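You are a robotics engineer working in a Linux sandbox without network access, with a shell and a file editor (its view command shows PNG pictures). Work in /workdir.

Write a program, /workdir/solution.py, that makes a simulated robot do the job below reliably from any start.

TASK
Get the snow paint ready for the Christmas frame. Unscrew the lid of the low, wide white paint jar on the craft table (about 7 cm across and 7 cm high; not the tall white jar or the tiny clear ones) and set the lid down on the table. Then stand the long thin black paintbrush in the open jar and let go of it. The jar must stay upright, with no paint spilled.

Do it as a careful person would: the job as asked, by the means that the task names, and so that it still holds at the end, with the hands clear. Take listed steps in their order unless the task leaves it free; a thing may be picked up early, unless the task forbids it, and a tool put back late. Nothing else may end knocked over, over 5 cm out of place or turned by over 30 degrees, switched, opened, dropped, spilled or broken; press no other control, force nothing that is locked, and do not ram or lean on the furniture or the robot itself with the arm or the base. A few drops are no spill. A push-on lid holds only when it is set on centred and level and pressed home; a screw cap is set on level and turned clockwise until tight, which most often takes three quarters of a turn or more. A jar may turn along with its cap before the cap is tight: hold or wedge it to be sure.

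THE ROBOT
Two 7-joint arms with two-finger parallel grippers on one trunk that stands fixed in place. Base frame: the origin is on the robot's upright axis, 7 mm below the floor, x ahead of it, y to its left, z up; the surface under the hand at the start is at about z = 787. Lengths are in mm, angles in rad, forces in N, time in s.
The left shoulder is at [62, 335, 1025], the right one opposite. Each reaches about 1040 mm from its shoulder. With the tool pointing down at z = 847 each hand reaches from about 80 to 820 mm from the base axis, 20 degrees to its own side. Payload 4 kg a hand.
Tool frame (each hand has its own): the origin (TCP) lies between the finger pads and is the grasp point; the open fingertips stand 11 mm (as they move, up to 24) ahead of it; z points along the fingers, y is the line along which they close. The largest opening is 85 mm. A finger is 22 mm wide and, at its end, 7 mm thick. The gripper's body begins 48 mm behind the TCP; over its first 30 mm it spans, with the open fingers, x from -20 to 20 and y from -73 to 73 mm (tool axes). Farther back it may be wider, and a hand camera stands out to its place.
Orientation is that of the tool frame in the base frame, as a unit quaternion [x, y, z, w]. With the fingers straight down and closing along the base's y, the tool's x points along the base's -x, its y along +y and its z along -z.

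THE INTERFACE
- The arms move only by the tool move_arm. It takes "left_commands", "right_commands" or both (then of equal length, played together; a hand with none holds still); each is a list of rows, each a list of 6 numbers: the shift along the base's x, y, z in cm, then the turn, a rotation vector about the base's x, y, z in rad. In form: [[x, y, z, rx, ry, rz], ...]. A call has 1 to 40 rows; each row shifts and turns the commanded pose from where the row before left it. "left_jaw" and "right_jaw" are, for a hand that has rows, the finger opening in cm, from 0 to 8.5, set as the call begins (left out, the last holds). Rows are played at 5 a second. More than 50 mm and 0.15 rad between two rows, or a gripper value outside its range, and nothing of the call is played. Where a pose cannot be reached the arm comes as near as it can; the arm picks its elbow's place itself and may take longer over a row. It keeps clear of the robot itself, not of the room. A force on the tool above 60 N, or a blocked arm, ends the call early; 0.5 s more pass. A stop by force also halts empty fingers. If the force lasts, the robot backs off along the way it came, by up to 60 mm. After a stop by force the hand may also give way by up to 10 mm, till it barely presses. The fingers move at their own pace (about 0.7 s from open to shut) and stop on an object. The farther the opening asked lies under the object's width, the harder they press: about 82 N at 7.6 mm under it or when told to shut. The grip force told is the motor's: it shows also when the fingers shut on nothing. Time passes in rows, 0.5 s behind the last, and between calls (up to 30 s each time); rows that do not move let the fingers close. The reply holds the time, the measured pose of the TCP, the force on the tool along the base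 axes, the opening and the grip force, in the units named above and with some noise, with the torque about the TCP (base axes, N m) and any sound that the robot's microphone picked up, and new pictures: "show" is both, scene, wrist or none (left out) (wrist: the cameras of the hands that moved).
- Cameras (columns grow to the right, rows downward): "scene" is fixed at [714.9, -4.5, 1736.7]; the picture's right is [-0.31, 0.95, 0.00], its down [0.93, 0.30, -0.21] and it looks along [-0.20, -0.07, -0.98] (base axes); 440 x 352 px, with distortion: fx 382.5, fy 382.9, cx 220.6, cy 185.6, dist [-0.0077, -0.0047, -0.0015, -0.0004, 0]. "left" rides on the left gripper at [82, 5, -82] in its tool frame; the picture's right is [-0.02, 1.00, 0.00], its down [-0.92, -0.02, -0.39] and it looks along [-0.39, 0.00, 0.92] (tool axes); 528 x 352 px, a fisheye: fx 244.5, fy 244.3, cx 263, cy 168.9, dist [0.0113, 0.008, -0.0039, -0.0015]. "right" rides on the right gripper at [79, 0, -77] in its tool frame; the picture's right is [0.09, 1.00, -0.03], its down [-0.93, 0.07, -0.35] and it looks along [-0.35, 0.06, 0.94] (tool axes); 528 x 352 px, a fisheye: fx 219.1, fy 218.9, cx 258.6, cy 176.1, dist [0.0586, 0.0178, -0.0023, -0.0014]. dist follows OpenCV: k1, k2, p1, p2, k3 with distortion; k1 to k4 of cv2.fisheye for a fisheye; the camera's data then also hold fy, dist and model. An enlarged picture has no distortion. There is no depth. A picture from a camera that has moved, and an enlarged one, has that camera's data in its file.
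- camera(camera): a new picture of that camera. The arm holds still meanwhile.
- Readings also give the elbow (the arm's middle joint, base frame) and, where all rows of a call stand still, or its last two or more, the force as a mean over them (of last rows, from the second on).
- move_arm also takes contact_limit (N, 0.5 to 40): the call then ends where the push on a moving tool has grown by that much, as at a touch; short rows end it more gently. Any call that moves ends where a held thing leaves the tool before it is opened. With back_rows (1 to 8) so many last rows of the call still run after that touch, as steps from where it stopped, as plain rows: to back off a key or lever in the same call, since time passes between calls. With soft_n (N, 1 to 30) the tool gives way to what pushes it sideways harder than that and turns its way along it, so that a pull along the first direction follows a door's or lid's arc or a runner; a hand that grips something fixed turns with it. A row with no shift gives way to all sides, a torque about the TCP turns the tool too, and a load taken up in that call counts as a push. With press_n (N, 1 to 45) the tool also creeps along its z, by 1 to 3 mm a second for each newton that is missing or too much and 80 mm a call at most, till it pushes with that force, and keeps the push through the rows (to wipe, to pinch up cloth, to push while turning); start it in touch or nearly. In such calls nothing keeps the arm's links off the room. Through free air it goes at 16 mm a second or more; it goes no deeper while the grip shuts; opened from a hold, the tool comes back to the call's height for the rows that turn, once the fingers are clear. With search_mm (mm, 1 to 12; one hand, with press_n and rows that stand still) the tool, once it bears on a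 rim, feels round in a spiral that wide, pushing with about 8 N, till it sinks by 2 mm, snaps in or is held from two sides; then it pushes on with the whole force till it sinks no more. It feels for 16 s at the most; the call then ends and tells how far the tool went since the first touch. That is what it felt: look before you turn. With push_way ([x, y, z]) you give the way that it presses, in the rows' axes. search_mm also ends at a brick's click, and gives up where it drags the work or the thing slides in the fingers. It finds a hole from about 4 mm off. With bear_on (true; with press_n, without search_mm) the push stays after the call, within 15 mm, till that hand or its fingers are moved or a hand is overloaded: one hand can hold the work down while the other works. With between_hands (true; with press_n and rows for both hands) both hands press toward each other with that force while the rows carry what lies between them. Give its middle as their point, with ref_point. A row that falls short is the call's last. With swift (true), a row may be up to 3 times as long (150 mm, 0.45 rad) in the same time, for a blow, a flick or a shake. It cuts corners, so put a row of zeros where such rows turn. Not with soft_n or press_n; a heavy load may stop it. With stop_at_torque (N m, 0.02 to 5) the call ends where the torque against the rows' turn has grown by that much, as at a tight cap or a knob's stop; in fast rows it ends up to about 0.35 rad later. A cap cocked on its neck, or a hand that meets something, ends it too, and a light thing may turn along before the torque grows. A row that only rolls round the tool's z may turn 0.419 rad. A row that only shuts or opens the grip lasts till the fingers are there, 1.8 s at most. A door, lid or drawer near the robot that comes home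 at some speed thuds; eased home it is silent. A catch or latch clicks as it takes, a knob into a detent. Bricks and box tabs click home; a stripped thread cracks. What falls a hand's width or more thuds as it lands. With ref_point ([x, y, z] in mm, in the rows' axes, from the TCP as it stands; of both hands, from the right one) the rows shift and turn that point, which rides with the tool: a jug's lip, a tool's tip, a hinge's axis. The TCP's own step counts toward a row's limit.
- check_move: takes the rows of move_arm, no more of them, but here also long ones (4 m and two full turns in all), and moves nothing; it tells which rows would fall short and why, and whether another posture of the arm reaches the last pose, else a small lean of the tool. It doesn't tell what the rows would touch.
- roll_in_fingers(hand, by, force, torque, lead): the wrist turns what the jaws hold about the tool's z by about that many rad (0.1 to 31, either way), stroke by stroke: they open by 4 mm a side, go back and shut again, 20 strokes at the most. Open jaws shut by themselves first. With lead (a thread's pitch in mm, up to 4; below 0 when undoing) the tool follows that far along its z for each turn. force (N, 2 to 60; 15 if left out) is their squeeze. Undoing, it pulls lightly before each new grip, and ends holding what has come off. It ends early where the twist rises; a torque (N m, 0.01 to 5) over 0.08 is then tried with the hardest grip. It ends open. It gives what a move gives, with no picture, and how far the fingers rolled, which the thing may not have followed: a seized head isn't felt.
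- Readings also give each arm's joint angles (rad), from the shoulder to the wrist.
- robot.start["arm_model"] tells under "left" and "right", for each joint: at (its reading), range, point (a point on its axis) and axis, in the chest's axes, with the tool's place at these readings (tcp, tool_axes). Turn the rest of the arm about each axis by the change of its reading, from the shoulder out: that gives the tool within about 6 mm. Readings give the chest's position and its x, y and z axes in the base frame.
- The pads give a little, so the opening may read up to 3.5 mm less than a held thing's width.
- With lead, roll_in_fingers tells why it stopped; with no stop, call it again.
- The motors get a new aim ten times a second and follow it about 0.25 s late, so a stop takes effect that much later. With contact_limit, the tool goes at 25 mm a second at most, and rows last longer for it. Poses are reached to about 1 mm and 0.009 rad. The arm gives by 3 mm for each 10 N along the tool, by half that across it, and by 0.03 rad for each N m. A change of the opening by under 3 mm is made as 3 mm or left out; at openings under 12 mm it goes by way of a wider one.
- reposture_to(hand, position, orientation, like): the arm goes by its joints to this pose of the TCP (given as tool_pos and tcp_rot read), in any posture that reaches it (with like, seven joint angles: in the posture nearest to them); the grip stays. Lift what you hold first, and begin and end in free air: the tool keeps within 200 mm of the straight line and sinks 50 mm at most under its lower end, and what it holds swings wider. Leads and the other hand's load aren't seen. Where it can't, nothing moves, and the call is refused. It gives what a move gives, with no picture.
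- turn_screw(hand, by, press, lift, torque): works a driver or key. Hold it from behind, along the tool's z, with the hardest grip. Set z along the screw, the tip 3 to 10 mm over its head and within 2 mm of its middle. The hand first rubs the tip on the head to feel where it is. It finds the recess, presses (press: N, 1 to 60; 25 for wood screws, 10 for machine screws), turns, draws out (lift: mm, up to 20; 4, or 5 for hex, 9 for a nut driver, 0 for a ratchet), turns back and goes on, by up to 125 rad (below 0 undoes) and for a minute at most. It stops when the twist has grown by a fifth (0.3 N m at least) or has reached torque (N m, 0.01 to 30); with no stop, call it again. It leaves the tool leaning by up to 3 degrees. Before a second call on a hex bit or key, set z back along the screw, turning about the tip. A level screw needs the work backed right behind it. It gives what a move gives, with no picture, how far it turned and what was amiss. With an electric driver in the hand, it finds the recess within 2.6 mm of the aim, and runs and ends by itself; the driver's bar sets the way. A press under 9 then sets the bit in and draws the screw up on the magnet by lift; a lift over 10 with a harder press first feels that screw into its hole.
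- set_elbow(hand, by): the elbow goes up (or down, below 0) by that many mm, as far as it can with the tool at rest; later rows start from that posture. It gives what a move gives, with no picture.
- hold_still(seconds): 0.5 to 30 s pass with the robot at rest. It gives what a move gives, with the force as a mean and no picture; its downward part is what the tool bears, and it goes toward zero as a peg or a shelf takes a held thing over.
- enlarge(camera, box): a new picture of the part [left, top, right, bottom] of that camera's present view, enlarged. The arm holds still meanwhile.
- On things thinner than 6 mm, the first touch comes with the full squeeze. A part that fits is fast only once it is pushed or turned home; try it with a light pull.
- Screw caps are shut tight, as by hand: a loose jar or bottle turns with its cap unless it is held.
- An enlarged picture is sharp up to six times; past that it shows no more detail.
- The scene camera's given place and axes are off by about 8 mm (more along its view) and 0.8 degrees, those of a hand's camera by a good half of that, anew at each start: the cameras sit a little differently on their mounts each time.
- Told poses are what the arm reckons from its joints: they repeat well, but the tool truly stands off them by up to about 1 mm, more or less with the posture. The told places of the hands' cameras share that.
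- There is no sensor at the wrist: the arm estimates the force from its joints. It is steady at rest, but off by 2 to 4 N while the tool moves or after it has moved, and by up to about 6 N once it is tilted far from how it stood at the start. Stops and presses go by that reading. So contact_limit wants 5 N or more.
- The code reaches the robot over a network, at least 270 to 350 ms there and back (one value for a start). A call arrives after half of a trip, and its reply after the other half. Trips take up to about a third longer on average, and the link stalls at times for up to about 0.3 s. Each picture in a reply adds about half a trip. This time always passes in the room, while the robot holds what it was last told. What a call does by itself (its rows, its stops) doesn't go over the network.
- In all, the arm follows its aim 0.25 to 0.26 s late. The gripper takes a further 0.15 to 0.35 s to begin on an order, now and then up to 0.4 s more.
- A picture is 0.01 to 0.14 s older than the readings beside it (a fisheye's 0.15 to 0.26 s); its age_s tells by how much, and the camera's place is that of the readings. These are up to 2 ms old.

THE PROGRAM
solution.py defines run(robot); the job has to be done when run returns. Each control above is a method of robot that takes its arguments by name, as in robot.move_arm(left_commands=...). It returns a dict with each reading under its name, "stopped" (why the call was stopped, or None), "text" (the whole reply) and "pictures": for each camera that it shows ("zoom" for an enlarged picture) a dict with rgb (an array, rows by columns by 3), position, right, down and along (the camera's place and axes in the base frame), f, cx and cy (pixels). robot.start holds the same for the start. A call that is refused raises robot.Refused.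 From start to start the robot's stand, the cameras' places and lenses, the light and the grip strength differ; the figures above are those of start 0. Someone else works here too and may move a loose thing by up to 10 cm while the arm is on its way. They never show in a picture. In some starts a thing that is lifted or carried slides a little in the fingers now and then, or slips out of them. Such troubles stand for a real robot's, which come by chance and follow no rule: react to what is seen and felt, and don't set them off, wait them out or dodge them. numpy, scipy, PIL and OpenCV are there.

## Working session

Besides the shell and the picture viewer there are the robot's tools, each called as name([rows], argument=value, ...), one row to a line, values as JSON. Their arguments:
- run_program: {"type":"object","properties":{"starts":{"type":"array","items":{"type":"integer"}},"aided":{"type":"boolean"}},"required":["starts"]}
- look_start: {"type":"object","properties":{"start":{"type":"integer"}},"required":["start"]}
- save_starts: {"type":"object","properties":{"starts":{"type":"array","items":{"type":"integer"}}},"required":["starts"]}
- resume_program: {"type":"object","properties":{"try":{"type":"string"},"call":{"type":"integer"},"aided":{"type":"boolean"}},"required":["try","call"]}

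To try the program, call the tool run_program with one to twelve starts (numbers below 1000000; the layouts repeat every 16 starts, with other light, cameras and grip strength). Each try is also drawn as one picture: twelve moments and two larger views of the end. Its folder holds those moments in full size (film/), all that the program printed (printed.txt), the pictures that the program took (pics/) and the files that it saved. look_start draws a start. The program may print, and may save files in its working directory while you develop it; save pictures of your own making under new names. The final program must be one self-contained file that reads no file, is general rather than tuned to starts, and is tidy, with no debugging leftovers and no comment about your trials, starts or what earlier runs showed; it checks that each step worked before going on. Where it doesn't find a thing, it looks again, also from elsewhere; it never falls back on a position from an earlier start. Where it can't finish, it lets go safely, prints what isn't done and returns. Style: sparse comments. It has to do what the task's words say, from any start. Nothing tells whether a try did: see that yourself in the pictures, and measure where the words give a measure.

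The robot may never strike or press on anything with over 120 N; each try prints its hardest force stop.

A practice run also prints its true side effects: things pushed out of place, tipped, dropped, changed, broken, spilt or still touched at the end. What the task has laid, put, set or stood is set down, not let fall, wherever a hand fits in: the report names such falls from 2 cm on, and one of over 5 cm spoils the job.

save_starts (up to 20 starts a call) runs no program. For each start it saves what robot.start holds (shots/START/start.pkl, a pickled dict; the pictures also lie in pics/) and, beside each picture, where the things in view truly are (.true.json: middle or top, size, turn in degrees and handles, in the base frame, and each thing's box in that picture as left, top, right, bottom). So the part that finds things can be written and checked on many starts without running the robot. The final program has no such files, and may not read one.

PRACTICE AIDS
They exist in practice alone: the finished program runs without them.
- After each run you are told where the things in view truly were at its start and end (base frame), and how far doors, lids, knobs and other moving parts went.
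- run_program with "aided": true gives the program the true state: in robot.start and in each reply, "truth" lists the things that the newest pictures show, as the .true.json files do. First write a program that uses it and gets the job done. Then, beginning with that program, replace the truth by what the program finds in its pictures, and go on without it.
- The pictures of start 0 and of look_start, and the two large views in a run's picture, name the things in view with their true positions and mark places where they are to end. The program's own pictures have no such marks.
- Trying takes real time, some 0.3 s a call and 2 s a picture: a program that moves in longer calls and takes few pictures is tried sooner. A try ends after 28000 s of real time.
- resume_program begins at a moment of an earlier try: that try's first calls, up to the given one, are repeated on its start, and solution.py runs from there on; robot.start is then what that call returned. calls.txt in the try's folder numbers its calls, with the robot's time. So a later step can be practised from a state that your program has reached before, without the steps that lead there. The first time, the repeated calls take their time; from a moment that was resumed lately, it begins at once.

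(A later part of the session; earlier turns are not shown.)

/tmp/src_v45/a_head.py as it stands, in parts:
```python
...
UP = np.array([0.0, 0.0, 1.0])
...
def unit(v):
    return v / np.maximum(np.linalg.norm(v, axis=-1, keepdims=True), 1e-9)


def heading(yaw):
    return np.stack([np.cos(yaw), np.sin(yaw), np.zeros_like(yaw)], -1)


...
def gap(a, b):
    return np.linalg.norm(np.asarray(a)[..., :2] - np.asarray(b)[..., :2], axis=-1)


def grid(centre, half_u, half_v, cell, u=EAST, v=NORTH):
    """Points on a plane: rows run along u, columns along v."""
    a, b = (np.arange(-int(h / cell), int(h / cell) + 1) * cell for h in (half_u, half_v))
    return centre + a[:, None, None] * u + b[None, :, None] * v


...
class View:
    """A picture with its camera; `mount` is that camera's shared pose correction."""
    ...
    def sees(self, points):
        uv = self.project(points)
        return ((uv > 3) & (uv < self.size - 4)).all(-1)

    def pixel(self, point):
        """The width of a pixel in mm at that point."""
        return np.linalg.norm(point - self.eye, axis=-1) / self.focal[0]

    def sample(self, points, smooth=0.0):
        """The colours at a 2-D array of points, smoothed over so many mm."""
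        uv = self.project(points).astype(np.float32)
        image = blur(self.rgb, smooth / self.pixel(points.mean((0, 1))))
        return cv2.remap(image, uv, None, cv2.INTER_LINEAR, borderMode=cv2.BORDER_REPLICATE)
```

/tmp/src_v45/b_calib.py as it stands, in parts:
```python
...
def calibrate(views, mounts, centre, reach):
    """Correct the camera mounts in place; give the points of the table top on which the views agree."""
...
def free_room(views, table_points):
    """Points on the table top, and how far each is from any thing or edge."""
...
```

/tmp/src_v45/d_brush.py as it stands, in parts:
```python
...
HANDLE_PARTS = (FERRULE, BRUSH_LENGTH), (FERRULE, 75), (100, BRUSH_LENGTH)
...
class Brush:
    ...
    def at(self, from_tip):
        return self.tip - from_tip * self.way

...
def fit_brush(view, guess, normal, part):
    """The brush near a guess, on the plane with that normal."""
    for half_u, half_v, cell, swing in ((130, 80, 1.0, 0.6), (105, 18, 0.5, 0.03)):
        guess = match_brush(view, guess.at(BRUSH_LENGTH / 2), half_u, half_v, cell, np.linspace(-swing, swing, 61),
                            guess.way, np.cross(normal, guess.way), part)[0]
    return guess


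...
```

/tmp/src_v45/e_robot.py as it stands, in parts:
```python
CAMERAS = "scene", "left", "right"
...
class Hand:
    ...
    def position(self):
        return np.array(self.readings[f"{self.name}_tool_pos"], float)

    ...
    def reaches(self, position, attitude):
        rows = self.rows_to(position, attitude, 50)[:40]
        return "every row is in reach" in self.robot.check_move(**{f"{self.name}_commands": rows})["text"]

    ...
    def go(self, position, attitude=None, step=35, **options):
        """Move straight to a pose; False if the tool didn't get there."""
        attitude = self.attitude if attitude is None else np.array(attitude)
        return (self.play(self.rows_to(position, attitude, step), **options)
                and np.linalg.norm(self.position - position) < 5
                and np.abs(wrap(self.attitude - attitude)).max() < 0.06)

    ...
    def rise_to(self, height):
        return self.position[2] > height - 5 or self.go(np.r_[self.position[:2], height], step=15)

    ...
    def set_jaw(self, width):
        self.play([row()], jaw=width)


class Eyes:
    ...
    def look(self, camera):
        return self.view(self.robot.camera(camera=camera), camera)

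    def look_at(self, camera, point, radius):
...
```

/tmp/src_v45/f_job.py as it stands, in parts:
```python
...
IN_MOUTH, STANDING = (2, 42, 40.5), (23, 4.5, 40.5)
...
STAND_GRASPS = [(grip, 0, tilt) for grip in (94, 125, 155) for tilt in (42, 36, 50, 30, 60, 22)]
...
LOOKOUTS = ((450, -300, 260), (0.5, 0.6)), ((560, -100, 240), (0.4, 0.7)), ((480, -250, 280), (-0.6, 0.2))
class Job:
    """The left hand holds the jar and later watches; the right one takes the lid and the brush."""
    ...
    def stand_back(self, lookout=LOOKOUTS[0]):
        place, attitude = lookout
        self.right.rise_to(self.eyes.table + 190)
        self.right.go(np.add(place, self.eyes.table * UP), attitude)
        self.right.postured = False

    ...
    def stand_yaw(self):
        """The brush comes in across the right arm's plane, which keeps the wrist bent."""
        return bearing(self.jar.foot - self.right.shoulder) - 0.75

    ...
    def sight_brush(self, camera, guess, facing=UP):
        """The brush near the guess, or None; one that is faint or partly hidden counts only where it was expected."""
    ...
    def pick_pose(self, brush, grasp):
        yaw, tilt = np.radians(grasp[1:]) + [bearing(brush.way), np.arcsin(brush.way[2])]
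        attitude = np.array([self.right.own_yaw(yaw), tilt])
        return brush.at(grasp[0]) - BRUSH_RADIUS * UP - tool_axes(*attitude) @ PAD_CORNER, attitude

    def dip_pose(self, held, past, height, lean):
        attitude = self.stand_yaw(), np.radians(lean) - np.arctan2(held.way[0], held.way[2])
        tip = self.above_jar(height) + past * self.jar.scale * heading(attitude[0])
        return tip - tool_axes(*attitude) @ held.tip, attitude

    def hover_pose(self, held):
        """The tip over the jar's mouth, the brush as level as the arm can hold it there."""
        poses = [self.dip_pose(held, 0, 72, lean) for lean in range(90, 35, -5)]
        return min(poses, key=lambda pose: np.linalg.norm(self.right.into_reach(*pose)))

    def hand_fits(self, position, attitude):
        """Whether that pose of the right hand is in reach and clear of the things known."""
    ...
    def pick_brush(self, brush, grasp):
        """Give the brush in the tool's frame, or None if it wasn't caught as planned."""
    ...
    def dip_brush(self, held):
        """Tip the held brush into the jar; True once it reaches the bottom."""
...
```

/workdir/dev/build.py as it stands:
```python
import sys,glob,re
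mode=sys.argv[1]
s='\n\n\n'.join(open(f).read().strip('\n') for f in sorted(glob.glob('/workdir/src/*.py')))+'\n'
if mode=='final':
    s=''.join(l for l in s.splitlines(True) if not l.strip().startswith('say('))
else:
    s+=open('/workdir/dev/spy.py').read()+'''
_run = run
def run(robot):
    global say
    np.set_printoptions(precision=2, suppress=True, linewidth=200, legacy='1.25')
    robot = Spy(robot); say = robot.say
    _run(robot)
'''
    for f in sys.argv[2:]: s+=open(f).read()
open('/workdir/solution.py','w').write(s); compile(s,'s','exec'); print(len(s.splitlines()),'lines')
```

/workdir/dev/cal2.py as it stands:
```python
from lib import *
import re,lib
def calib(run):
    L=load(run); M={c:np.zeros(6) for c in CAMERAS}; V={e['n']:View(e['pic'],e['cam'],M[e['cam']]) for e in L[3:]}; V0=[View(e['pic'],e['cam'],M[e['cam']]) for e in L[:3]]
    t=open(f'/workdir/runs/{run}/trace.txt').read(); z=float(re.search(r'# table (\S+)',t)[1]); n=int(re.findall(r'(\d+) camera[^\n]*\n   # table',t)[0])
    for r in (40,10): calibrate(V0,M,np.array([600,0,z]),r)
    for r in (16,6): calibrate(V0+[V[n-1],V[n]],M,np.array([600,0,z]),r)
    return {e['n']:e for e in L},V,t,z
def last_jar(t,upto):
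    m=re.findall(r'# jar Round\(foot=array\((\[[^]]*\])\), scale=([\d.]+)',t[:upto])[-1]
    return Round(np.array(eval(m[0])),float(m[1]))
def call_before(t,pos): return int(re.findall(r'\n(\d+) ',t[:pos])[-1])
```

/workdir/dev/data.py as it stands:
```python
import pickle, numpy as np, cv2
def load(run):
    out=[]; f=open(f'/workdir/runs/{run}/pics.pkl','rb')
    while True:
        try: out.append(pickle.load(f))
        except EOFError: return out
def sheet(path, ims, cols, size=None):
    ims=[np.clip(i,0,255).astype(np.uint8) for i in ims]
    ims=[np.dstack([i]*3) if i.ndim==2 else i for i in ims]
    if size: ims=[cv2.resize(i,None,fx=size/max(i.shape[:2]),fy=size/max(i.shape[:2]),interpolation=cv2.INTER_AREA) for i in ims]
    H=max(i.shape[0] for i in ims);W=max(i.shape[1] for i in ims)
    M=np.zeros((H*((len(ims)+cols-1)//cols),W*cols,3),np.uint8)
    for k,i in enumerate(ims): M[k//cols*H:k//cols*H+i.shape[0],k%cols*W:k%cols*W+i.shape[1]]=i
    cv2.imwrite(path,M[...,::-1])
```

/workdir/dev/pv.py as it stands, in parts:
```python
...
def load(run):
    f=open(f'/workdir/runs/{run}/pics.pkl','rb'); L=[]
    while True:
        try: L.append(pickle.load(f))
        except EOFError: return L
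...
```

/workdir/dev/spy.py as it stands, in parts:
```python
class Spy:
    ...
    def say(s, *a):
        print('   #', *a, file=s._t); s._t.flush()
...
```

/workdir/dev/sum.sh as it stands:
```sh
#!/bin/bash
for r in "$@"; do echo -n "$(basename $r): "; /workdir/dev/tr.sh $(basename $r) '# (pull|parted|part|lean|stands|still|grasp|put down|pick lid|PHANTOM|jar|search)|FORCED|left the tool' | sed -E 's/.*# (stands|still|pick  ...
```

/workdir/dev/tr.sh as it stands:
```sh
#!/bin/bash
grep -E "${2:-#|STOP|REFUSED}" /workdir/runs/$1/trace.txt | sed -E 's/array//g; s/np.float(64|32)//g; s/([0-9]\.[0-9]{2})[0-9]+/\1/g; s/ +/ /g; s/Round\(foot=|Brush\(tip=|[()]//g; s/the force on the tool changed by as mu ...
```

```bash
cd /workdir && cat dev/t_wet2.py; cat dev/lib.py | head -40; cat dev/inject.py dev/cfg.py; cat dev/t_fp.py | head -30; nproc
```

```text
from cal2 import *
for run in ('034_start7','033_start2','032_start3','032_start4','034_start2'):
    L,V,t,z=calib(run)
    for m in re.finditer(r'# held Brush\(tip=array\((\[[^]]*\])\), way=array\((\[[^]]*\])',t):
        n=call_before(t,m.start()); g=Brush(np.array(eval(m[1])),unit(np.array(eval(m[2]))))
        print(run,n,[(round(float(f.score),2),round(float(np.linalg.norm(f.tip-g.tip)))) for f in (fit_brush(V[n],g,unit(np.cross(g.way,UP)),p) for p in HANDLE_PARTS[:2])])
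import sys,time,pickle,glob; sys.path.insert(0,'/workdir/dev')
from data import *
for _f in sorted(glob.glob('/workdir/src/*.py')): exec(compile(open(_f).read(),_f,'exec'))
np.set_printoptions(precision=2,suppress=True,linewidth=200)
CAL=pickle.load(open('/workdir/dev/cal.pkl','rb'))
def case(s):
    L=load(f'013_start{s}'); M,z=CAL[s]
    return L,[View(e['pic'],e['cam'],M[e['cam']]) for e in L],z
def dots(im,uv,col,r=1):
    for p in uv.reshape(-1,2):
        if abs(p).max()<5000: cv2.circle(im,(int(p[0]*16),int(p[1]*16)),r*16,col,-1,cv2.LINE_AA,4)
    return im

# development only: forced drops at random moments of a carry
class Dropper:
    def __init__(s, robot):
        s._r = robot; s.start = robot.start; s.Refused = robot.Refused; s.jaw = 8.5; s.last = robot.start
        s.rng = np.random.default_rng(int(robot.start['pictures']['scene']['f'] * 1000) + SEED)
        s.left = {'lid': list(s.rng.uniform(*LID_AT, 2)), 'brush': list(s.rng.uniform(*BRUSH_AT, 1)) + list(s.rng.uniform(*BRUSH2_AT, 1))}; s.gone = 0
    def __getattr__(s, name): return getattr(s._r, name)
    def move_arm(s, **kw):
        rows = kw.get('right_commands'); o = s.last['right_opening']
        if 'right_jaw' in kw: s.jaw = kw['right_jaw']; s.gone = 0
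        elif DIP_ONLY and rows and max(np.linalg.norm(r[:3]) for r in rows) > 0.51: pass
        elif rows and o > s.jaw * 10 + 2 and s.last['left_opening'] > 80:
            what = s.left['lid' if o > 40 else 'brush']
            for k, r in enumerate(rows):
                n = np.linalg.norm(r[:3]) * 10
                if what and s.gone + n > what[0]:
                    f = (what.pop(0) - s.gone) / n
                    s._r.move_arm(**dict(kw, right_commands=rows[:k] + [[v * f for v in r]]))
                    s._r.move_arm(right_commands=[[0] * 6] * 2, right_jaw=o / 10 + 1)
                    s.last = dict(s._r.move_arm(right_commands=[[0] * 6], right_jaw=s.jaw), stopped='FORCED DROP')
                    return s.last
                s.gone += n
        s.last = s._r.move_arm(**kw); return s.last
_run2 = run
def run(robot): _run2(Dropper(robot))
SEED=2; LID_AT=(900,940); BRUSH_AT=(35,105); BRUSH2_AT=(900,999); DIP_ONLY=True
from lib import *
ims=[]
for s,k in ((1,0),(1,10),(2,10),(2,33),(4,2),(4,33),(5,0),(5,33),(7,33),(8,0),(8,2),(9,2),(12,2),(12,33)):
    L,V,z=case(s); o=L[33]['truth']['fine paintbrush']; y=np.radians(o['yaw']); B=Brush(np.r_[o['centre'][:2],z+3]+90*heading(y),heading(y))
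    C=[c for c in brush_candidates(V[k],np.array([700,0,z]),350) if gap(c.tip,B.tip)>15 or c.way@B.way<.99][:2]
    for c in C:
        im=V[k].sample(grid(c.at(80),25,110,0.55,np.cross(UP,c.way),c.way)); im=(255*(im/255)**.7).astype(np.uint8).copy(); cv2.putText(im,f'{s} {k} {c.score:.2f}',(2,12),0,.4,(255,255,0)); ims.append(im)
sheet('/workdir/v/a.png',ims,4)
2
```

```bash
cd /workdir && cat dev/cal2.py; grep -n 'def sheet' -A8 dev/data.py; for r in runs/03[1-4]_* runs/015_start30; do b=$(basename $r); echo -n "$b: "; dev/tr.sh $b '# (brush|still|slope)|FORCED|left the tool' | sed -E 's/.*FORCED.*/F/; s/.*left the tool.*/LOST/; s/.*still.*/still/; s/ # (brush|slope) ?([a-z]*).*score=([0-9.]+) .*score=([0-9.]+).*/\2 \3>\4/; s/ # brush ([a-z]*).*score=([0-9.]+) None/\1 \2>no/; s/ # slope.*/slope/' | tr '\n' ';' | cut -c1-260; echo; done
```

```text
from lib import *
import re,lib
def calib(run):
    L=load(run); M={c:np.zeros(6) for c in CAMERAS}; V={e['n']:View(e['pic'],e['cam'],M[e['cam']]) for e in L[3:]}; V0=[View(e['pic'],e['cam'],M[e['cam']]) for e in L[:3]]
    t=open(f'/workdir/runs/{run}/trace.txt').read(); z=float(re.search(r'# table (\S+)',t)[1]); n=int(re.findall(r'(\d+) camera[^\n]*\n   # table',t)[0])
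    for r in (40,10): calibrate(V0,M,np.array([600,0,z]),r)
    for r in (16,6): calibrate(V0+[V[n-1],V[n]],M,np.array([600,0,z]),r)
    return {e['n']:e for e in L},V,t,z
def last_jar(t,upto):
    m=re.findall(r'# jar Round\(foot=array\((\[[^]]*\])\), scale=([\d.]+)',t[:upto])[-1]
    return Round(np.array(eval(m[0])),float(m[1]))
def call_before(t,pos): return int(re.findall(r'\n(\d+) ',t[:pos])[-1])
7:def sheet(path, ims, cols, size=None):
8-    ims=[np.clip(i,0,255).astype(np.uint8) for i in ims]
9-    ims=[np.dstack([i]*3) if i.ndim==2 else i for i in ims]
10-    if size: ims=[cv2.resize(i,None,fx=size/max(i.shape[:2]),fy=size/max(i.shape[:2]),interpolation=cv2.INTER_AREA) for i in ims]
11-    H=max(i.shape[0] for i in ims);W=max(i.shape[1] for i in ims)
12-    M=np.zeros((H*((len(ims)+cols-1)//cols),W*cols,3),np.uint8)
13-    for k,i in enumerate(ims): M[k//cols*H:k//cols*H+i.shape[0],k%cols*W:k%cols*W+i.shape[1]]=i
14-    cv2.imwrite(path,M[...,::-1])
031_start10: F;F;scene 0.27>0.47;F;scene 0.24>0.55;F;scene 0.21>0.55;still;

031_start12: F;F;scene 0.27>0.57;F;scene 0.21>0.57;slope;F;scene 0.23>0.58;slope;still;

031_start3: F;F;scene 0.21>0.55;F;scene 0.21>0.54;slope;F;still;

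031_start5: F;F;scene 0.26>0.58;F;scene 0.23>0.58;F;scene 0.20>0.60;still;

031_start7: F;F;scene 0.28>0.47;F;scene 0.28>0.53;F;scene 0.16>0.48;still;

031_start8: F;F;scene 0.29>0.52;F;scene 0.27>0.49;F;scene 0.26>0.48;still;

032_start11: scene 0.18>0.46;F;still;scene 0.17>0.36;slope;still;LOST;scene 0.11>0.26;slope;scene 0.11>0.26;slope;scene 0.11>0.26;slope;scene 0.11>0.26;slope;scene 0.11>0.27;slope;scene 0.10>0.26;slope;scene 0.12>0.26;slope;scene 0.11>0.27;slope;scene 0.11>0.26;slope;scene

032_start2: scene 0.18>0.55;F;still;scene 0.04>0.03;left 0.04>0.00;scene 0.04>0.02;left 0.04>0.00;right 0.04>0.00;left 0.05>0.00;scene 0.04>0.02;left 0.05>0.00;

032_start3: scene 0.21>0.55;F;still;still;

032_start4: scene 0.17>0.45;F;still;still;

032_start6: scene 0.26>0.60;F;still;scene 0.20>0.52;slope;still;

032_start9: LOST;

033_start11: scene 0.18>0.46;F;still;scene 0.12>0.38;slope;still;

033_start2: scene 0.18>0.54;F;still;still;

033_start6: scene 0.25>0.60;F;still;scene 0.19>0.56;still;

033_start9: scene 0.18>0.52;F;still;scene 0.14>0.48;slope;still;

034_start1: scene 0.24>0.59;scene 0.24>0.59;still;

034_start10: scene 0.27>0.47;scene 0.25>0.47;still;

034_start12: scene 0.28>0.57;scene 0.28>0.57;scene 0.27>0.58;LOST;scene 0.24>0.56;still;still;

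034_start2: scene 0.18>0.54;scene 0.19>0.54;still;still;scene 0.20>0.54;still;still;

034_start7: scene 0.29>0.47;scene 0.27>0.47;still;right 0.04>0.10;right 0.06>0.09;right 0.05>0.0;

015_start30: scene 0.28>0.59;LOST;left 0.07>0.52;LOST;scene 0.31>0.58;
```

```bash
cd /workdir && cat > dev/pngrun.py <<'E'
from cal2 import *
import json,os
from PIL import Image
def pngrun(run,z):
    M={c:np.zeros(6) for c in CAMERAS}; V={}; V0=[]; cam=None
    for f in sorted(glob.glob(f'/workdir/runs/{run}/pics/*.png')):
        n,c=os.path.basename(f)[:-4].split('_'); p=json.load(open(f[:-4]+'.json')); p['rgb']=np.array(Image.open(f).convert('RGB'))
        if c!='zoom': cam=c
        v=View(p,cam,M[cam]); v.zoom=c=='zoom'
        if int(n)==0: V0.append(v)
        else: V[int(n)]=v
    first=[V[n] for n in sorted(V) if not V[n].zoom and n>8][:2]
    for r in (40,10): calibrate(V0,M,np.array([600,0,z]),r)
    for r in (16,6): pts=calibrate(V0+first,M,np.array([600,0,z]),r)
    return V,V0,pts
E
cat > dev/t_w3.py <<'E'
from pngrun import *
V,V0,pts=pngrun('046_start412348',772); z=pts[0,2]; print(z)
y=np.radians(-42); B=Brush(np.array([488,-107,z+3])+90*heading(y),heading(y))
ims=[]
for n in sorted(V):
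    v=V[n]
    if n<115 or not v.sees(B.tip) or not v.sees(B.at(100)): continue
    f=[fit_brush(v,B,UP,p) for p in HANDLE_PARTS[:2]]
    print(n,v.camera,v.zoom,round(v.pixel(B.tip),2),[(round(float(b.score),3),round(gap(b.tip,B.tip))) for b in f])
    if n in (119,123,124,125,142,155,230,127,129,131,134,136,138):
        im=v.sample(grid(B.at(80),25,110,0.45,np.cross(UP,B.way),B.way)); im=(255*(im/255)**.8).astype(np.uint8).copy(); cv2.putText(im,f'{n} {v.camera}',(2,12),0,.4,(255,255,0)); ims.append(im)
sheet('/workdir/v/a.png',ims,3)
E
cd dev && python3 t_w3.py | head -32
```

```text
770.3137159034791
115 scene False 2.79 [(0.005, 4), (0.02, 137)]
116 left False 2.03 [(0.009, 3), (0.007, 138)]
117 right False 1.16 [(0.007, 97), (0.016, 98)]
118 left False 2.03 [(0.007, 3), (0.003, 160)]
119 left True 0.7 [(0.014, 2), (0.105, 7)]
120 right False 1.16 [(0.007, 97), (0.015, 98)]
123 scene False 2.79 [(0.022, 3), (0.029, 137)]
124 left False 2.03 [(0.01, 1), (0.003, 168)]
125 right False 1.65 [(0.016, 3), (0.022, 137)]
126 scene False 2.79 [(0.021, 3), (0.026, 137)]
128 scene False 2.79 [(0.021, 2), (0.022, 137)]
130 scene False 2.79 [(0.022, 3), (0.024, 137)]
132 right False 1.65 [(0.016, 3), (0.019, 136)]
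135 right False 1.65 [(0.017, 3), (0.021, 136)]
137 right False 1.65 [(0.015, 3), (0.021, 136)]
140 scene False 2.79 [(0.022, 2), (0.027, 137)]
141 left False 2.03 [(0.012, 3), (0.007, 3)]
142 right False 1.65 [(0.012, 2), (0.021, 136)]
143 scene False 2.79 [(0.022, 3), (0.02, 137)]
145 scene False 2.79 [(0.021, 3), (0.022, 137)]
147 scene False 2.79 [(0.022, 3), (0.027, 137)]
149 right False 1.65 [(0.013, 3), (0.023, 136)]
153 scene False 2.79 [(0.019, 2), (0.018, 137)]
154 left False 2.03 [(0.007, 9), (0.003, 169)]
155 right False 1.47 [(0.009, 108), (0.01, 108)]
156 scene False 2.79 [(0.019, 2), (0.019, 137)]
158 scene False 2.79 [(0.02, 3), (0.022, 137)]
160 scene False 2.79 [(0.02, 3), (0.022, 137)]
162 right False 1.47 [(0.009, 108), (0.017, 160)]
169 right False 1.35 [(0.01, 43), (0.013, 49)]
182 left False 2.03 [(0.007, 4), (0.006, 15)]
```

View /workdir/v/a.png

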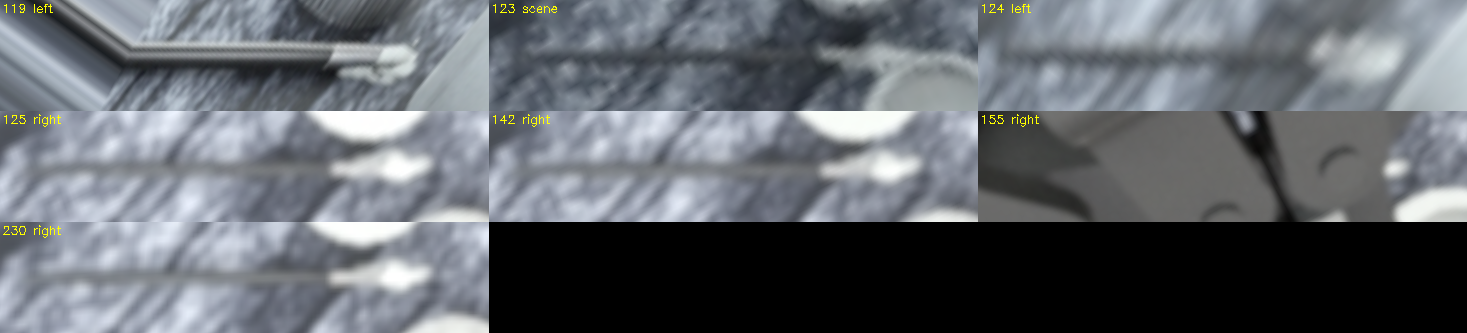

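```bash
cd /workdir && cat dev/spy.py | cut -c1-220; sed -n 1,6p dev/data.py
```

```text
class Spy:
    """Development wrapper: logs calls, pictures and truth."""
    def __init__(s, robot):
        import pickle
        s._r = robot; s.start = robot.start; s.Refused = robot.Refused
        s._f = open('pics.pkl', 'wb'); s._t = open('trace.txt', 'w'); s._truth = {}; s._n = 0; s._last = robot.start; s._pk = pickle
        s._note('start', {}, robot.start)
    def _note(s, name, kw, r):
        if 'left_tool_pos' in r: s._last = r
        line = f"{s._n} {name} t={s._last['time']}"
        for h in ('left', 'right'):
            if name != 'check_move' and (h + '_commands' in kw or kw.get('hand') == h):
                line += f" {h[0].upper()} {r[h+'_tool_pos']} F{r[h+'_contact_force']} Mz{r[h+'_moment'][2]} o{r[h+'_opening']} g{r[h+'_grasp_force']} q{[round(v,1) for v in r[h+'_joint angles']]}"
        if name in ('camera', 'enlarge'): line += f" {kw}"
        if name == 'check_move': line += ' ' + r['text'][:150].replace('\n', '|')
        if r['stopped']: line += ' STOP ' + r['stopped'][:110]
        for k in r:
            if 'sound' in k or 'heard' in k: line += f' {k}:{r[k]}'
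        print(line.replace(', ', ','), file=s._t)
        for o in r.get('truth') or []:
            old = s._truth.get(o['name'])
            if old is None or max(abs(a - b) for a, b in zip(old['ref'], o['centre'])) > 1.5 or abs(old.get('yaw', 0) - o.get('yaw', 0)) > 3:
                if (old is not None and 'leaf' not in o['name']) or 'snow paint' in o['name'] or 'fine' in o['name']:
                    print('      TRUTH', o['name'], o['centre'], o.get('yaw'), o.get('tilt'), o.get('foot_top_z'), file=s._t)
                ref = o['centre']
            else: ref = old['ref']
            s._truth[o['name']] = dict(o, ref=ref, n=s._n)
        for c, p in r['pictures'].items():
            s._pk.dump(dict(n=s._n, cam=kw.get('camera', c), pic=p, truth=dict(s._truth), state={k: v for k, v in s._last.items() if k.startswith(('left', 'right', 'time'))}), s._f)
        s._f.flush(); s._t.flush()
    def say(s, *a):
        print('   #', *a, file=s._t); s._t.flush()
    def __getattr__(s, name):
        def call(**kw):
            s._n += 1
            try: r = getattr(s._r, name)(**kw)
            except s.Refused as e:
                print(s._n, name, 'REFUSED', e, file=s._t); raise
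            s._note(name, kw, r)
            return r
        return call
import pickle, numpy as np, cv2
def load(run):
    out=[]; f=open(f'/workdir/runs/{run}/pics.pkl','rb')
    while True:
        try: out.append(pickle.load(f))
        except EOFError: return out
```

```bash
cd /workdir && cat > dev/wetdata.py <<'E'

def _true(self):
    o = self.eyes.robot._truth['fine paintbrush']; y = np.radians(o['yaw'])
    return Brush(np.r_[o['centre'][:2], self.eyes.table + 3] + 90 * heading(y), heading(y), 1)
_sight = Job.sight_brush
def _sight2(self, camera, guess, facing=UP):
    if facing is not UP: return _sight(self, camera, guess, facing)
    self.eyes.look_at(camera, guess.at(90), 125); say('WETSIGHT', _true(self)); return _true(self)
Job.sight_brush = _sight2
def _stand(self):
    hand = self.right; rng = np.random.default_rng(int(self.eyes.overview[0].focal[0] * 1000))
    pts, room = free_room(self.eyes.overview, self.eyes.table_points)
    self.eyes.look('scene'); self.eyes.look('left')
    for k in range(7):
        brush = _true(self); grasp = STAND_GRASPS[0]
        held = self.pick_brush(brush, grasp)
        if not held or not self.dip_brush(held): return
        hand.go(*self.dip_pose(held, *IN_MOUTH), 10); hand.go(*self.hover_pose(held), 10)
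        for _ in range(3000):
            way = heading(self.stand_yaw() + rng.uniform(-1.2, 1.6))
            b = Brush(self.jar.foot + rng.uniform(48, 130) * heading(rng.uniform(0, 6.3)) + 3 * UP, way)
            line = [b.at(d) for d in range(0, 181, 10)]
            if min(gap(line, self.jar.foot).min(), gap(line, self.lid.foot).min()) < 46: continue
            if any(gap(pts, p).min() > 4 and gap(p, self.jar.foot) > 80 for p in line): continue
            pose = self.pick_pose(b, grasp)
            if self.hand_fits(*pose) and room[gap(pts, pose[0]).argmin()] > 30 and hand.reaches(pose[0] + 60 * UP, pose[1]): break
        else: return
        hand.rise_to(self.eyes.table + 100); hand.go(np.r_[pose[0][:2], hand.position[2]], pose[1])
        hand.go(pose[0] + rng.uniform(12, 35) * UP, pose[1] - [0, 0.12], 15)
        hand.set_jaw(30); hand.rise_to(self.eyes.table + 150)
        for lookout in LOOKOUTS[:2]:
            self.stand_back(lookout)
            for c in CAMERAS: self.eyes.look(c)
            say('WETWIDE', _true(self))
            for c in (CAMERAS if lookout is LOOKOUTS[0] else ['right']): self.sight_brush(c, _true(self))
Job.stand_brush = _stand
E
python3 dev/build.py dev dev/wetdata.py
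```

```text
1078 lines
```

run_program(starts=[412348,1,5,9,14,18], aided=true)

```text
start 412348: the program ran to its end; ended at 610 s after 420 calls; force stops 0; side effects: none; picture: runs/049_start412348/film.png
truly, at the start (base frame, mm): snow paint jar middle [613.0, -146.0, 800.0], turned -111.0 degrees; fine paintbrush middle [803.0, 17.0, 775.0], turned 18.0 degrees; snow paint jar lid middle [613.0, -146.0, 830.0], turned -111.0 degrees; clear wrapper middle [741.0, 43.0, 777.0], its own corners [[707.0, 50.0, 772.0], [713.0, 25.0, 772.0], [774.0, 43.0, 772.0], [771.0, 58.0, 772.0]], 72% lying open; soft dusting brush middle [665.0, -386.0, 777.0], turned -89.0 degrees; small sorting dish middle [722.0, -167.0, 784.0], turned -67.0 degrees
truly, at the end (base frame, mm): snow paint jar middle [613.0, -149.0, 800.0], turned -107.0 degrees; fine paintbrush middle [468.0, -66.0, 775.0], turned -19.0 degrees; fox card middle [718.0, 381.0, 773.0], turned -7.0 degrees; clear wrapper middle [741.0, 43.0, 777.0], its own corners [[707.0, 50.0, 772.0], [713.0, 25.0, 772.0], [774.0, 43.0, 772.0], [771.0, 58.0, 772.0]], 72% lying open; snow paint jar lid middle [503.0, -185.0, 780.0], turned -72.0 degrees; frosted paper sprig middle [785.0, 369.0, 772.0], turned 41.0 degrees; paper deer cutout middle [807.0, 349.0, 773.0], turned 19.0 degrees; Christmas frame middle [873.0, 183.0, 786.0], turned -91.0 degrees; paper hat cutout middle [764.0, 449.0, 773.0], turned 97.0 degrees; paper leaf middle [839.0, 365.0, 773.0], turned -134.0 degrees; paper leaf middle [836.0, 391.0, 773.0], turned -40.0 degrees; paper baubles cutout middle [813.0, 424.0, 773.0], turned -135.0 degrees; paper leaf sprig middle [868.0, 354.0, 772.0], turned -73.0 degrees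; plywood sledge shape middle [800.0, 460.0, 774.0], turned 65.0 degrees; soft dusting brush middle [665.0, -386.0, 777.0], turned -89.0 degrees; paper poinsettia middle [803.0, 463.0, 772.0], turned 58.0 degrees
Done: the lid lies on the table and the brush stands in the jar.

start 1: the program ran to its end; ended at 352 s after 230 calls; force stops 0; side effects: none; picture: runs/049_start1/film.png
truly, at the start (base frame, mm): snow paint jar middle [565.0, -51.0, 799.0], turned -100.0 degrees; fine paintbrush middle [749.0, 135.0, 774.0], turned 25.0 degrees; snow paint jar lid middle [565.0, -51.0, 829.0], turned -100.0 degrees; soft dusting brush middle [587.0, -210.0, 776.0], turned -79.0 degrees; flat paintbrush middle [650.0, -226.0, 775.0], turned -88.0 degrees; clear wrapper middle [685.0, 154.0, 776.0], its own corners [[651.0, 157.0, 771.0], [660.0, 133.0, 771.0], [718.0, 158.0, 771.0], [713.0, 173.0, 771.0]], 72% lying open
truly, at the end (base frame, mm): snow paint jar middle [560.0, -51.0, 799.0], turned -100.0 degrees; fine paintbrush middle [434.0, 52.0, 774.0], turned -23.0 degrees; fox card middle [599.0, 470.0, 771.0], turned -4.0 degrees; clear wrapper middle [685.0, 154.0, 776.0], its own corners [[651.0, 157.0, 771.0], [660.0, 133.0, 771.0], [718.0, 158.0, 771.0], [713.0, 173.0, 771.0]], 72% lying open; frosted paper sprig middle [690.0, 484.0, 771.0], turned 48.0 degrees; paper deer cutout middle [714.0, 466.0, 771.0], turned 26.0 degrees; Christmas frame middle [800.0, 309.0, 785.0], turned -84.0 degrees; paper hat cutout middle [659.0, 560.0, 771.0], turned 104.0 degrees; soft dusting brush middle [587.0, -210.0, 776.0], turned -79.0 degrees; paper leaf middle [738.0, 512.0, 771.0], turned -33.0 degrees; paper baubles cutout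 middle [711.0, 541.0, 772.0], turned -128.0 degrees; snow paint jar lid middle [468.0, -117.0, 778.0], turned -59.0 degrees; paper leaf sprig middle [774.0, 479.0, 771.0], turned -66.0 degrees; snow flake jar lid middle [792.0, 492.0, 777.0], turned -146.0 degrees; flat paintbrush middle [650.0, -226.0, 775.0], turned -88.0 degrees; paper poinsettia middle [797.0, 494.0, 771.0], turned -153.0 degrees
Done: the lid lies on the table and the brush stands in the jar.

start 5: the program ran to its end; ended at 615 s after 420 calls; force stops 0; side effects: none; picture: runs/049_start5/film.png
truly, at the start (base frame, mm): snow paint jar middle [577.0, -66.0, 806.0], turned -89.0 degrees; fine paintbrush middle [774.0, 149.0, 781.0], turned 24.0 degrees; snow paint jar lid middle [577.0, -66.0, 836.0], turned -89.0 degrees; soft dusting brush middle [616.0, -233.0, 783.0], turned -75.0 degrees; flat paintbrush middle [683.0, -212.0, 782.0], turned -88.0 degrees; clear wrapper middle [710.0, 169.0, 783.0], its own corners [[676.0, 172.0, 778.0], [684.0, 148.0, 778.0], [742.0, 172.0, 778.0], [738.0, 187.0, 778.0]], 72% lying open
truly, at the end (base frame, mm): snow paint jar middle [577.0, -67.0, 806.0], turned -89.0 degrees; fine paintbrush middle [471.0, -4.0, 781.0], turned -66.0 degrees; clear wrapper middle [710.0, 169.0, 783.0], its own corners [[676.0, 172.0, 778.0], [684.0, 148.0, 778.0], [742.0, 172.0, 778.0], [738.0, 187.0, 778.0]], 72% lying open; fox card middle [680.0, 496.0, 778.0], turned 172.0 degrees; frosted paper sprig middle [721.0, 498.0, 778.0], turned 46.0 degrees; paper deer cutout middle [745.0, 480.0, 779.0], turned 24.0 degrees; Christmas frame middle [828.0, 321.0, 792.0], turned -85.0 degrees; snow paint jar lid middle [474.0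, -121.0, 786.0], turned -47.0 degrees; soft dusting brush middle [616.0, -233.0, 783.0], turned -75.0 degrees; paper hat cutout middle [692.0, 575.0, 779.0], turned 102.0 degrees; paste spatula middle [800.0, 92.0, 785.0], turned -146.0 degrees; paper baubles cutout middle [743.0, 555.0, 779.0], turned -130.0 degrees; plywood sledge shape middle [727.0, 590.0, 780.0], turned 71.0 degrees; flat paintbrush middle [683.0, -212.0, 782.0], turned -88.0 degrees; paper poinsettia middle [730.0, 593.0, 778.0], turned 64.0 degrees; foam tape roll middle [713.0, 657.0, 783.0], turned -89.0 degrees
Done: the lid lies on the table and the brush stands in the jar.

start 9: the program ran to its end; ended at 578 s after 419 calls; force stops 0; side effects: none; picture: runs/049_start9/film.png
truly, at the start (base frame, mm): snow paint jar middle [640.0, -107.0, 800.0], turned -77.0 degrees; fine paintbrush middle [793.0, 138.0, 775.0], turned 29.0 degrees; snow paint jar lid middle [640.0, -107.0, 830.0], turned -77.0 degrees; soft dusting brush middle [715.0, -279.0, 777.0], turned -77.0 degrees; flat paintbrush middle [752.0, -227.0, 776.0], turned -75.0 degrees; clear wrapper middle [727.0, 153.0, 777.0], its own corners [[693.0, 153.0, 772.0], [703.0, 130.0, 772.0], [759.0, 159.0, 772.0], [754.0, 173.0, 772.0]], 72% lying open
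truly, at the end (base frame, mm): snow paint jar middle [635.0, -106.0, 800.0], turned -77.0 degrees; fine paintbrush middle [563.0, -70.0, 775.0], turned 24.0 degrees; clear wrapper middle [727.0, 153.0, 777.0], its own corners [[693.0, 153.0, 772.0], [703.0, 130.0, 772.0], [759.0, 159.0, 772.0], [754.0, 173.0, 772.0]], 72% lying open; fox card middle [643.0, 421.0, 772.0], turned -78.0 degrees; Christmas frame middle [832.0, 315.0, 786.0], turned -80.0 degrees; paper deer cutout middle [735.0, 466.0, 772.0], turned 29.0 degrees; frosted paper sprig middle [711.0, 482.0, 772.0], turned 51.0 degrees; paste spatula middle [823.0, 84.0, 779.0], turned -141.0 degrees; paper leaf middle [764.0, 487.0, 772.0], turned -123.0 degrees; snow paint jar lid middle [533.0, -155.0, 779.0], turned -35.0 degrees; paper leaf sprig middle [795.0, 483.0, 772.0], turned -63.0 degrees; paper leaf middle [757.0, 513.0, 772.0], turned -30.0 degrees; paper hat cutout middle [675.0, 556.0, 772.0], turned 107.0 degrees; paper baubles cutout middle [727.0, 541.0, 773.0], turned -125.0 degrees; snow flake jar lid middle [812.0, 497.0, 778.0], turned -142.0 degrees; paper snowball cutout middle [745.0, 554.0, 772.0], turned 17.0 degrees
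Done: the lid lies on the table and the brush stands in the jar.

start 14: the program ran to its end; ended at 585 s after 423 calls; force stops 0; side effects: none; picture: runs/049_start14/film.png
truly, at the start (base frame, mm): snow paint jar middle [621.0, -170.0, 804.0], turned -88.0 degrees; fine paintbrush middle [803.0, 22.0, 779.0], turned 19.0 degrees; snow paint jar lid middle [621.0, -170.0, 834.0], turned -88.0 degrees; clear wrapper middle [741.0, 47.0, 781.0], its own corners [[707.0, 53.0, 776.0], [713.0, 29.0, 776.0], [774.0, 48.0, 776.0], [770.0, 63.0, 776.0]], 72% lying open; soft dusting brush middle [623.0, -372.0, 781.0], turned -88.0 degrees
truly, at the end (base frame, mm): snow paint jar middle [610.0, -167.0, 804.0], turned -87.0 degrees; fine paintbrush middle [501.0, -7.0, 779.0], turned -47.0 degrees; clear wrapper middle [741.0, 47.0, 781.0], its own corners [[707.0, 53.0, 776.0], [713.0, 29.0, 776.0], [774.0, 48.0, 776.0], [770.0, 63.0, 776.0]], 72% lying open; snow paint jar lid middle [510.0, -204.0, 784.0], turned -45.0 degrees; fox card middle [736.0, 402.0, 776.0], turned 102.0 degrees; frosted paper sprig middle [779.0, 374.0, 776.0], turned 42.0 degrees; paper deer cutout middle [801.0, 354.0, 777.0], turned 20.0 degrees; Christmas frame middle [871.0, 189.0, 790.0], turned -90.0 degrees; soft dusting brush middle [623.0, -372.0, 781.0], turned -88.0 degrees; paper hat cutout middle [756.0, 453.0, 777.0], turned 98.0 degrees; paper leaf middle [830.0, 397.0, 777.0], turned -39.0 degrees; paste spatula middle [824.0, -37.0, 783.0], turned -150.0 degrees; paper baubles cutout middle [805.0, 429.0, 777.0], turned -134.0 degrees; paper leaf sprig middle [863.0, 361.0, 776.0], turned -72.0 degrees; plywood sledge shape middle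 [792.0, 465.0, 778.0], turned 66.0 degrees; snow flake jar lid middle [882.0, 372.0, 782.0], turned -152.0 degrees
Done: the lid lies on the table and the brush stands in the jar.

start 18: the program ran to its end; ended at 603 s after 419 calls; force stops 0; side effects: none; picture: runs/049_start18/film.png
truly, at the start (base frame, mm): snow paint jar middle [545.0, -193.0, 803.0], turned -97.0 degrees; fine paintbrush middle [755.0, -8.0, 778.0], turned 17.0 degrees; snow paint jar lid middle [545.0, -193.0, 833.0], turned -97.0 degrees; clear wrapper middle [693.0, 20.0, 780.0], its own corners [[660.0, 27.0, 775.0], [665.0, 2.0, 775.0], [726.0, 19.0, 775.0], [723.0, 34.0, 775.0]], 72% lying open; soft dusting brush middle [543.0, -357.0, 780.0], turned -73.0 degrees; paste spatula middle [774.0, -67.0, 782.0], turned -152.0 degrees; flat paintbrush middle [630.0, -348.0, 779.0], turned -87.0 degrees; fox card middle [681.0, 330.0, 775.0], turned 117.0 degrees
truly, at the end (base frame, mm): snow paint jar middle [545.0, -193.0, 803.0], turned -97.0 degrees; fine paintbrush middle [419.0, -96.0, 778.0], turned -28.0 degrees; fox card middle [681.0, 330.0, 775.0], turned 117.0 degrees; snow paint jar lid middle [432.0, -229.0, 783.0], turned -55.0 degrees; clear wrapper middle [693.0, 20.0, 780.0], its own corners [[660.0, 27.0, 775.0], [665.0, 2.0, 775.0], [726.0, 19.0, 775.0], [723.0, 34.0, 775.0]], 72% lying open; soft dusting brush middle [543.0, -357.0, 780.0], turned -73.0 degrees; flat paintbrush middle [630.0, -348.0, 779.0], turned -87.0 degrees; Christmas frame middle [828.0, 158.0, 789.0], turned -92.0 degrees; paste spatula middle [774.0, -67.0, 782.0], turned -152.0 degrees; sponge middle [729.0, -427.0, 791.0]; small sorting dish middle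 [754.0, -293.0, 787.0], turned -36.0 degrees
Done: the lid lies on the table and the brush stands in the jar.
```

```bash
cd /workdir && cp /tmp/final_v45.py solution.py; grep -c WETWIDE runs/049_*/trace.txt
```

```text
runs/049_start1/trace.txt:6
runs/049_start14/trace.txt:14
runs/049_start18/trace.txt:14
runs/049_start412348/trace.txt:14
runs/049_start5/trace.txt:14
runs/049_start9/trace.txt:14
```

```bash
cd /workdir && cat > dev/wetset.py <<'E'
"""CASES: dicts with name, V0 (start views), z, B (true brush), wide [views], zoom [views], near [close views in the pick]."""
from pngrun import *
def _pack(v): return v.__dict__
def _unpack(d):
    v=View.__new__(View); v.__dict__.update(d); v.rgb=v.rgb.astype(np.float32); return v
if not os.path.exists('/tmp/wet.pkl'):
    out=[]
    def P(v): return dict(v.__dict__,rgb=v.rgb.astype(np.uint8))
    for r in sorted(glob.glob('/workdir/runs/049_*')):
        run=os.path.basename(r); L,V,t,z=calib(run); A=load(run)
        mounts={v.camera:v.mount for v in V.values()}; V0=[P(View(e['pic'],e['cam'],mounts[e['cam']])) for e in A[:3]]
        k=0; c=None
        for m in re.finditer(r'# (WETWIDE|WETSIGHT) Brush\(tip=array\((\[[^]]*\])\), way=array\((\[[^]]*\])',t):
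            n=call_before(t,m.start()); B=(np.array(eval(m[2])),unit(np.array(eval(m[3]))))
            if m[1]=='WETWIDE':
                if k%2==0: c=dict(name=f'{run[9:]}.{k//2}',V0=V0,z=z,B=B,wide=[],zoom=[],near=[]); out.append(c)
                k+=1; c['wide']+=[P(V[n-j]) for j in (2,1,0)]
            elif c: c['zoom' if len(c['zoom'])<4 else 'near'].append(P(V[n]))
    V,V0,pts=pngrun('046_start412348',772); z=pts[0,2]; y=np.radians(-42)
    V0=sorted(V0,key=lambda v:CAMERAS.index(v.camera))
    out.append(dict(name='fail',V0=[P(v) for v in V0],z=z,B=(np.array([488,-107,z+3])+90*heading(y),heading(y)),wide=[P(V[n]) for n in (123,124,125,153,154,155)],zoom=[],near=[]))
    pickle.dump(out,open('/tmp/wet.pkl','wb'))
def cases():
    for c in pickle.load(open('/tmp/wet.pkl','rb')):
        yield dict(c,B=Brush(*c['B']),**{k:[_unpack(v) for v in c[k]] for k in ('V0','wide','zoom','near')})
def right(b,B): return gap(b.tip,B.tip)<12 and b.way@B.way>.995
E
cat > dev/t_w4.py <<'E'
from wetset import *
ims=[]
for c in cases():
    B=c['B']
    f=[fit_brush(v,B,UP,HANDLE_PARTS[0]) for v in c['zoom']+c['near']]
    print(c['name'],' '.join(f"{b.score:.2f}{'' if right(b,B) else 'x'}" for b in f))
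    if c['zoom']:
        im=c['zoom'][0].sample(grid(B.at(80),20,110,0.6,np.cross(UP,B.way),B.way)); im=(255*(im/255)**.8).astype(np.uint8).copy(); cv2.putText(im,f"{c['name']} {f[0].score:.2f}",(2,12),0,.4,(255,255,0)); ims.append(im)
sheet('/workdir/v/a.png',ims,4)
E
cd dev && time python3 t_w4.py | paste - -
```

```text
1.0 0.07x 0.07 0.03 0.02 0.06x 0.04x 0.05x	1.1 0.09 0.05 0.07 0.04 0.01x 0.02x 0.02x
1.2 0.14 0.07 0.15 0.03 0.07 0.05 0.03x	14.0 0.06 0.02x 0.03 0.01x 0.03 0.03 0.01
14.1 0.06 0.06 0.05 0.02x 0.05 0.02x 0.02x	14.2 0.07 0.12 0.08x 0.13 0.04 0.02 0.01x
14.3 0.11 0.12 0.14 0.05 0.01x 0.00x 0.00x	14.4 0.14 0.06 0.07 0.02 0.02x 0.01x 0.02x
14.5 0.14 0.07 0.09 0.01x 0.04 0.03 0.04x	14.6 0.12 0.08 0.05 0.01x
18.0 0.03 0.06 0.06x 0.01x 0.06x 0.05x 0.01x	18.1 0.14 0.09 0.14 0.01x 0.05 0.04 0.01
18.2 0.06 0.14 0.04x 0.03 0.01x 0.01x 0.01x	18.3 0.16 0.12 0.06 0.01x 0.10 0.09 0.01
18.4 0.09 0.04 0.02x 0.00x 0.15 0.07 0.01x	18.5 0.17 0.13 0.12 0.01x 0.01x 0.02 0.01x
18.6 0.24 0.13 0.11 0.01x	412348.0 0.10 0.05 0.09 0.01x 0.00x 0.00x 0.01x
412348.1 0.04 0.11 0.09 0.03 0.06 0.02x 0.02	412348.2 0.14 0.09 0.01 0.01x 0.01 0.01 0.00x
412348.3 0.05 0.12 0.11 0.04 0.05 0.02 0.02	412348.4 0.30 0.02 0.20 0.09 0.03 0.02 0.01x
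412348.5 0.18 0.12 0.06 0.03 0.00x 0.00x 0.01x	412348.6 0.19 0.09 0.06 0.01x
5.0 0.08 0.08 0.07 0.07 0.01 0.01x 0.02x	5.1 0.15 0.07 0.05 0.05x 0.13 0.08 0.01
5.2 0.15 0.09 0.07 0.04x 0.05 0.05 0.00x	5.3 0.16 0.07 0.00 0.03x 0.04 0.03 0.01x
5.4 0.06 0.07 0.08 0.05x 0.10 0.07 0.02	5.5 0.03 0.00x 0.05 0.02x 0.04 0.02 0.01
5.6 0.09 0.17 0.07 0.01x	9.0 0.21 0.06 0.14 0.01x 0.04x 0.05x 0.03x
9.1 0.16 0.11 0.05 0.02 0.02 0.03 0.00x	9.2 0.09 0.07 0.06 0.04 0.02 0.00x 0.00x
9.3 0.11 0.06 0.03 0.01x 0.08 0.02 0.02	9.4 0.11 0.05 0.07 0.02x 0.05 0.04 0.03x
9.5 0.08 0.07 0.04 0.02x 0.10 0.05 0.02	9.6 0.03 0.09 0.11 0.02x
fail 	
real	3m4.719s
user	3m1.622s
sys	0m3.344s
```

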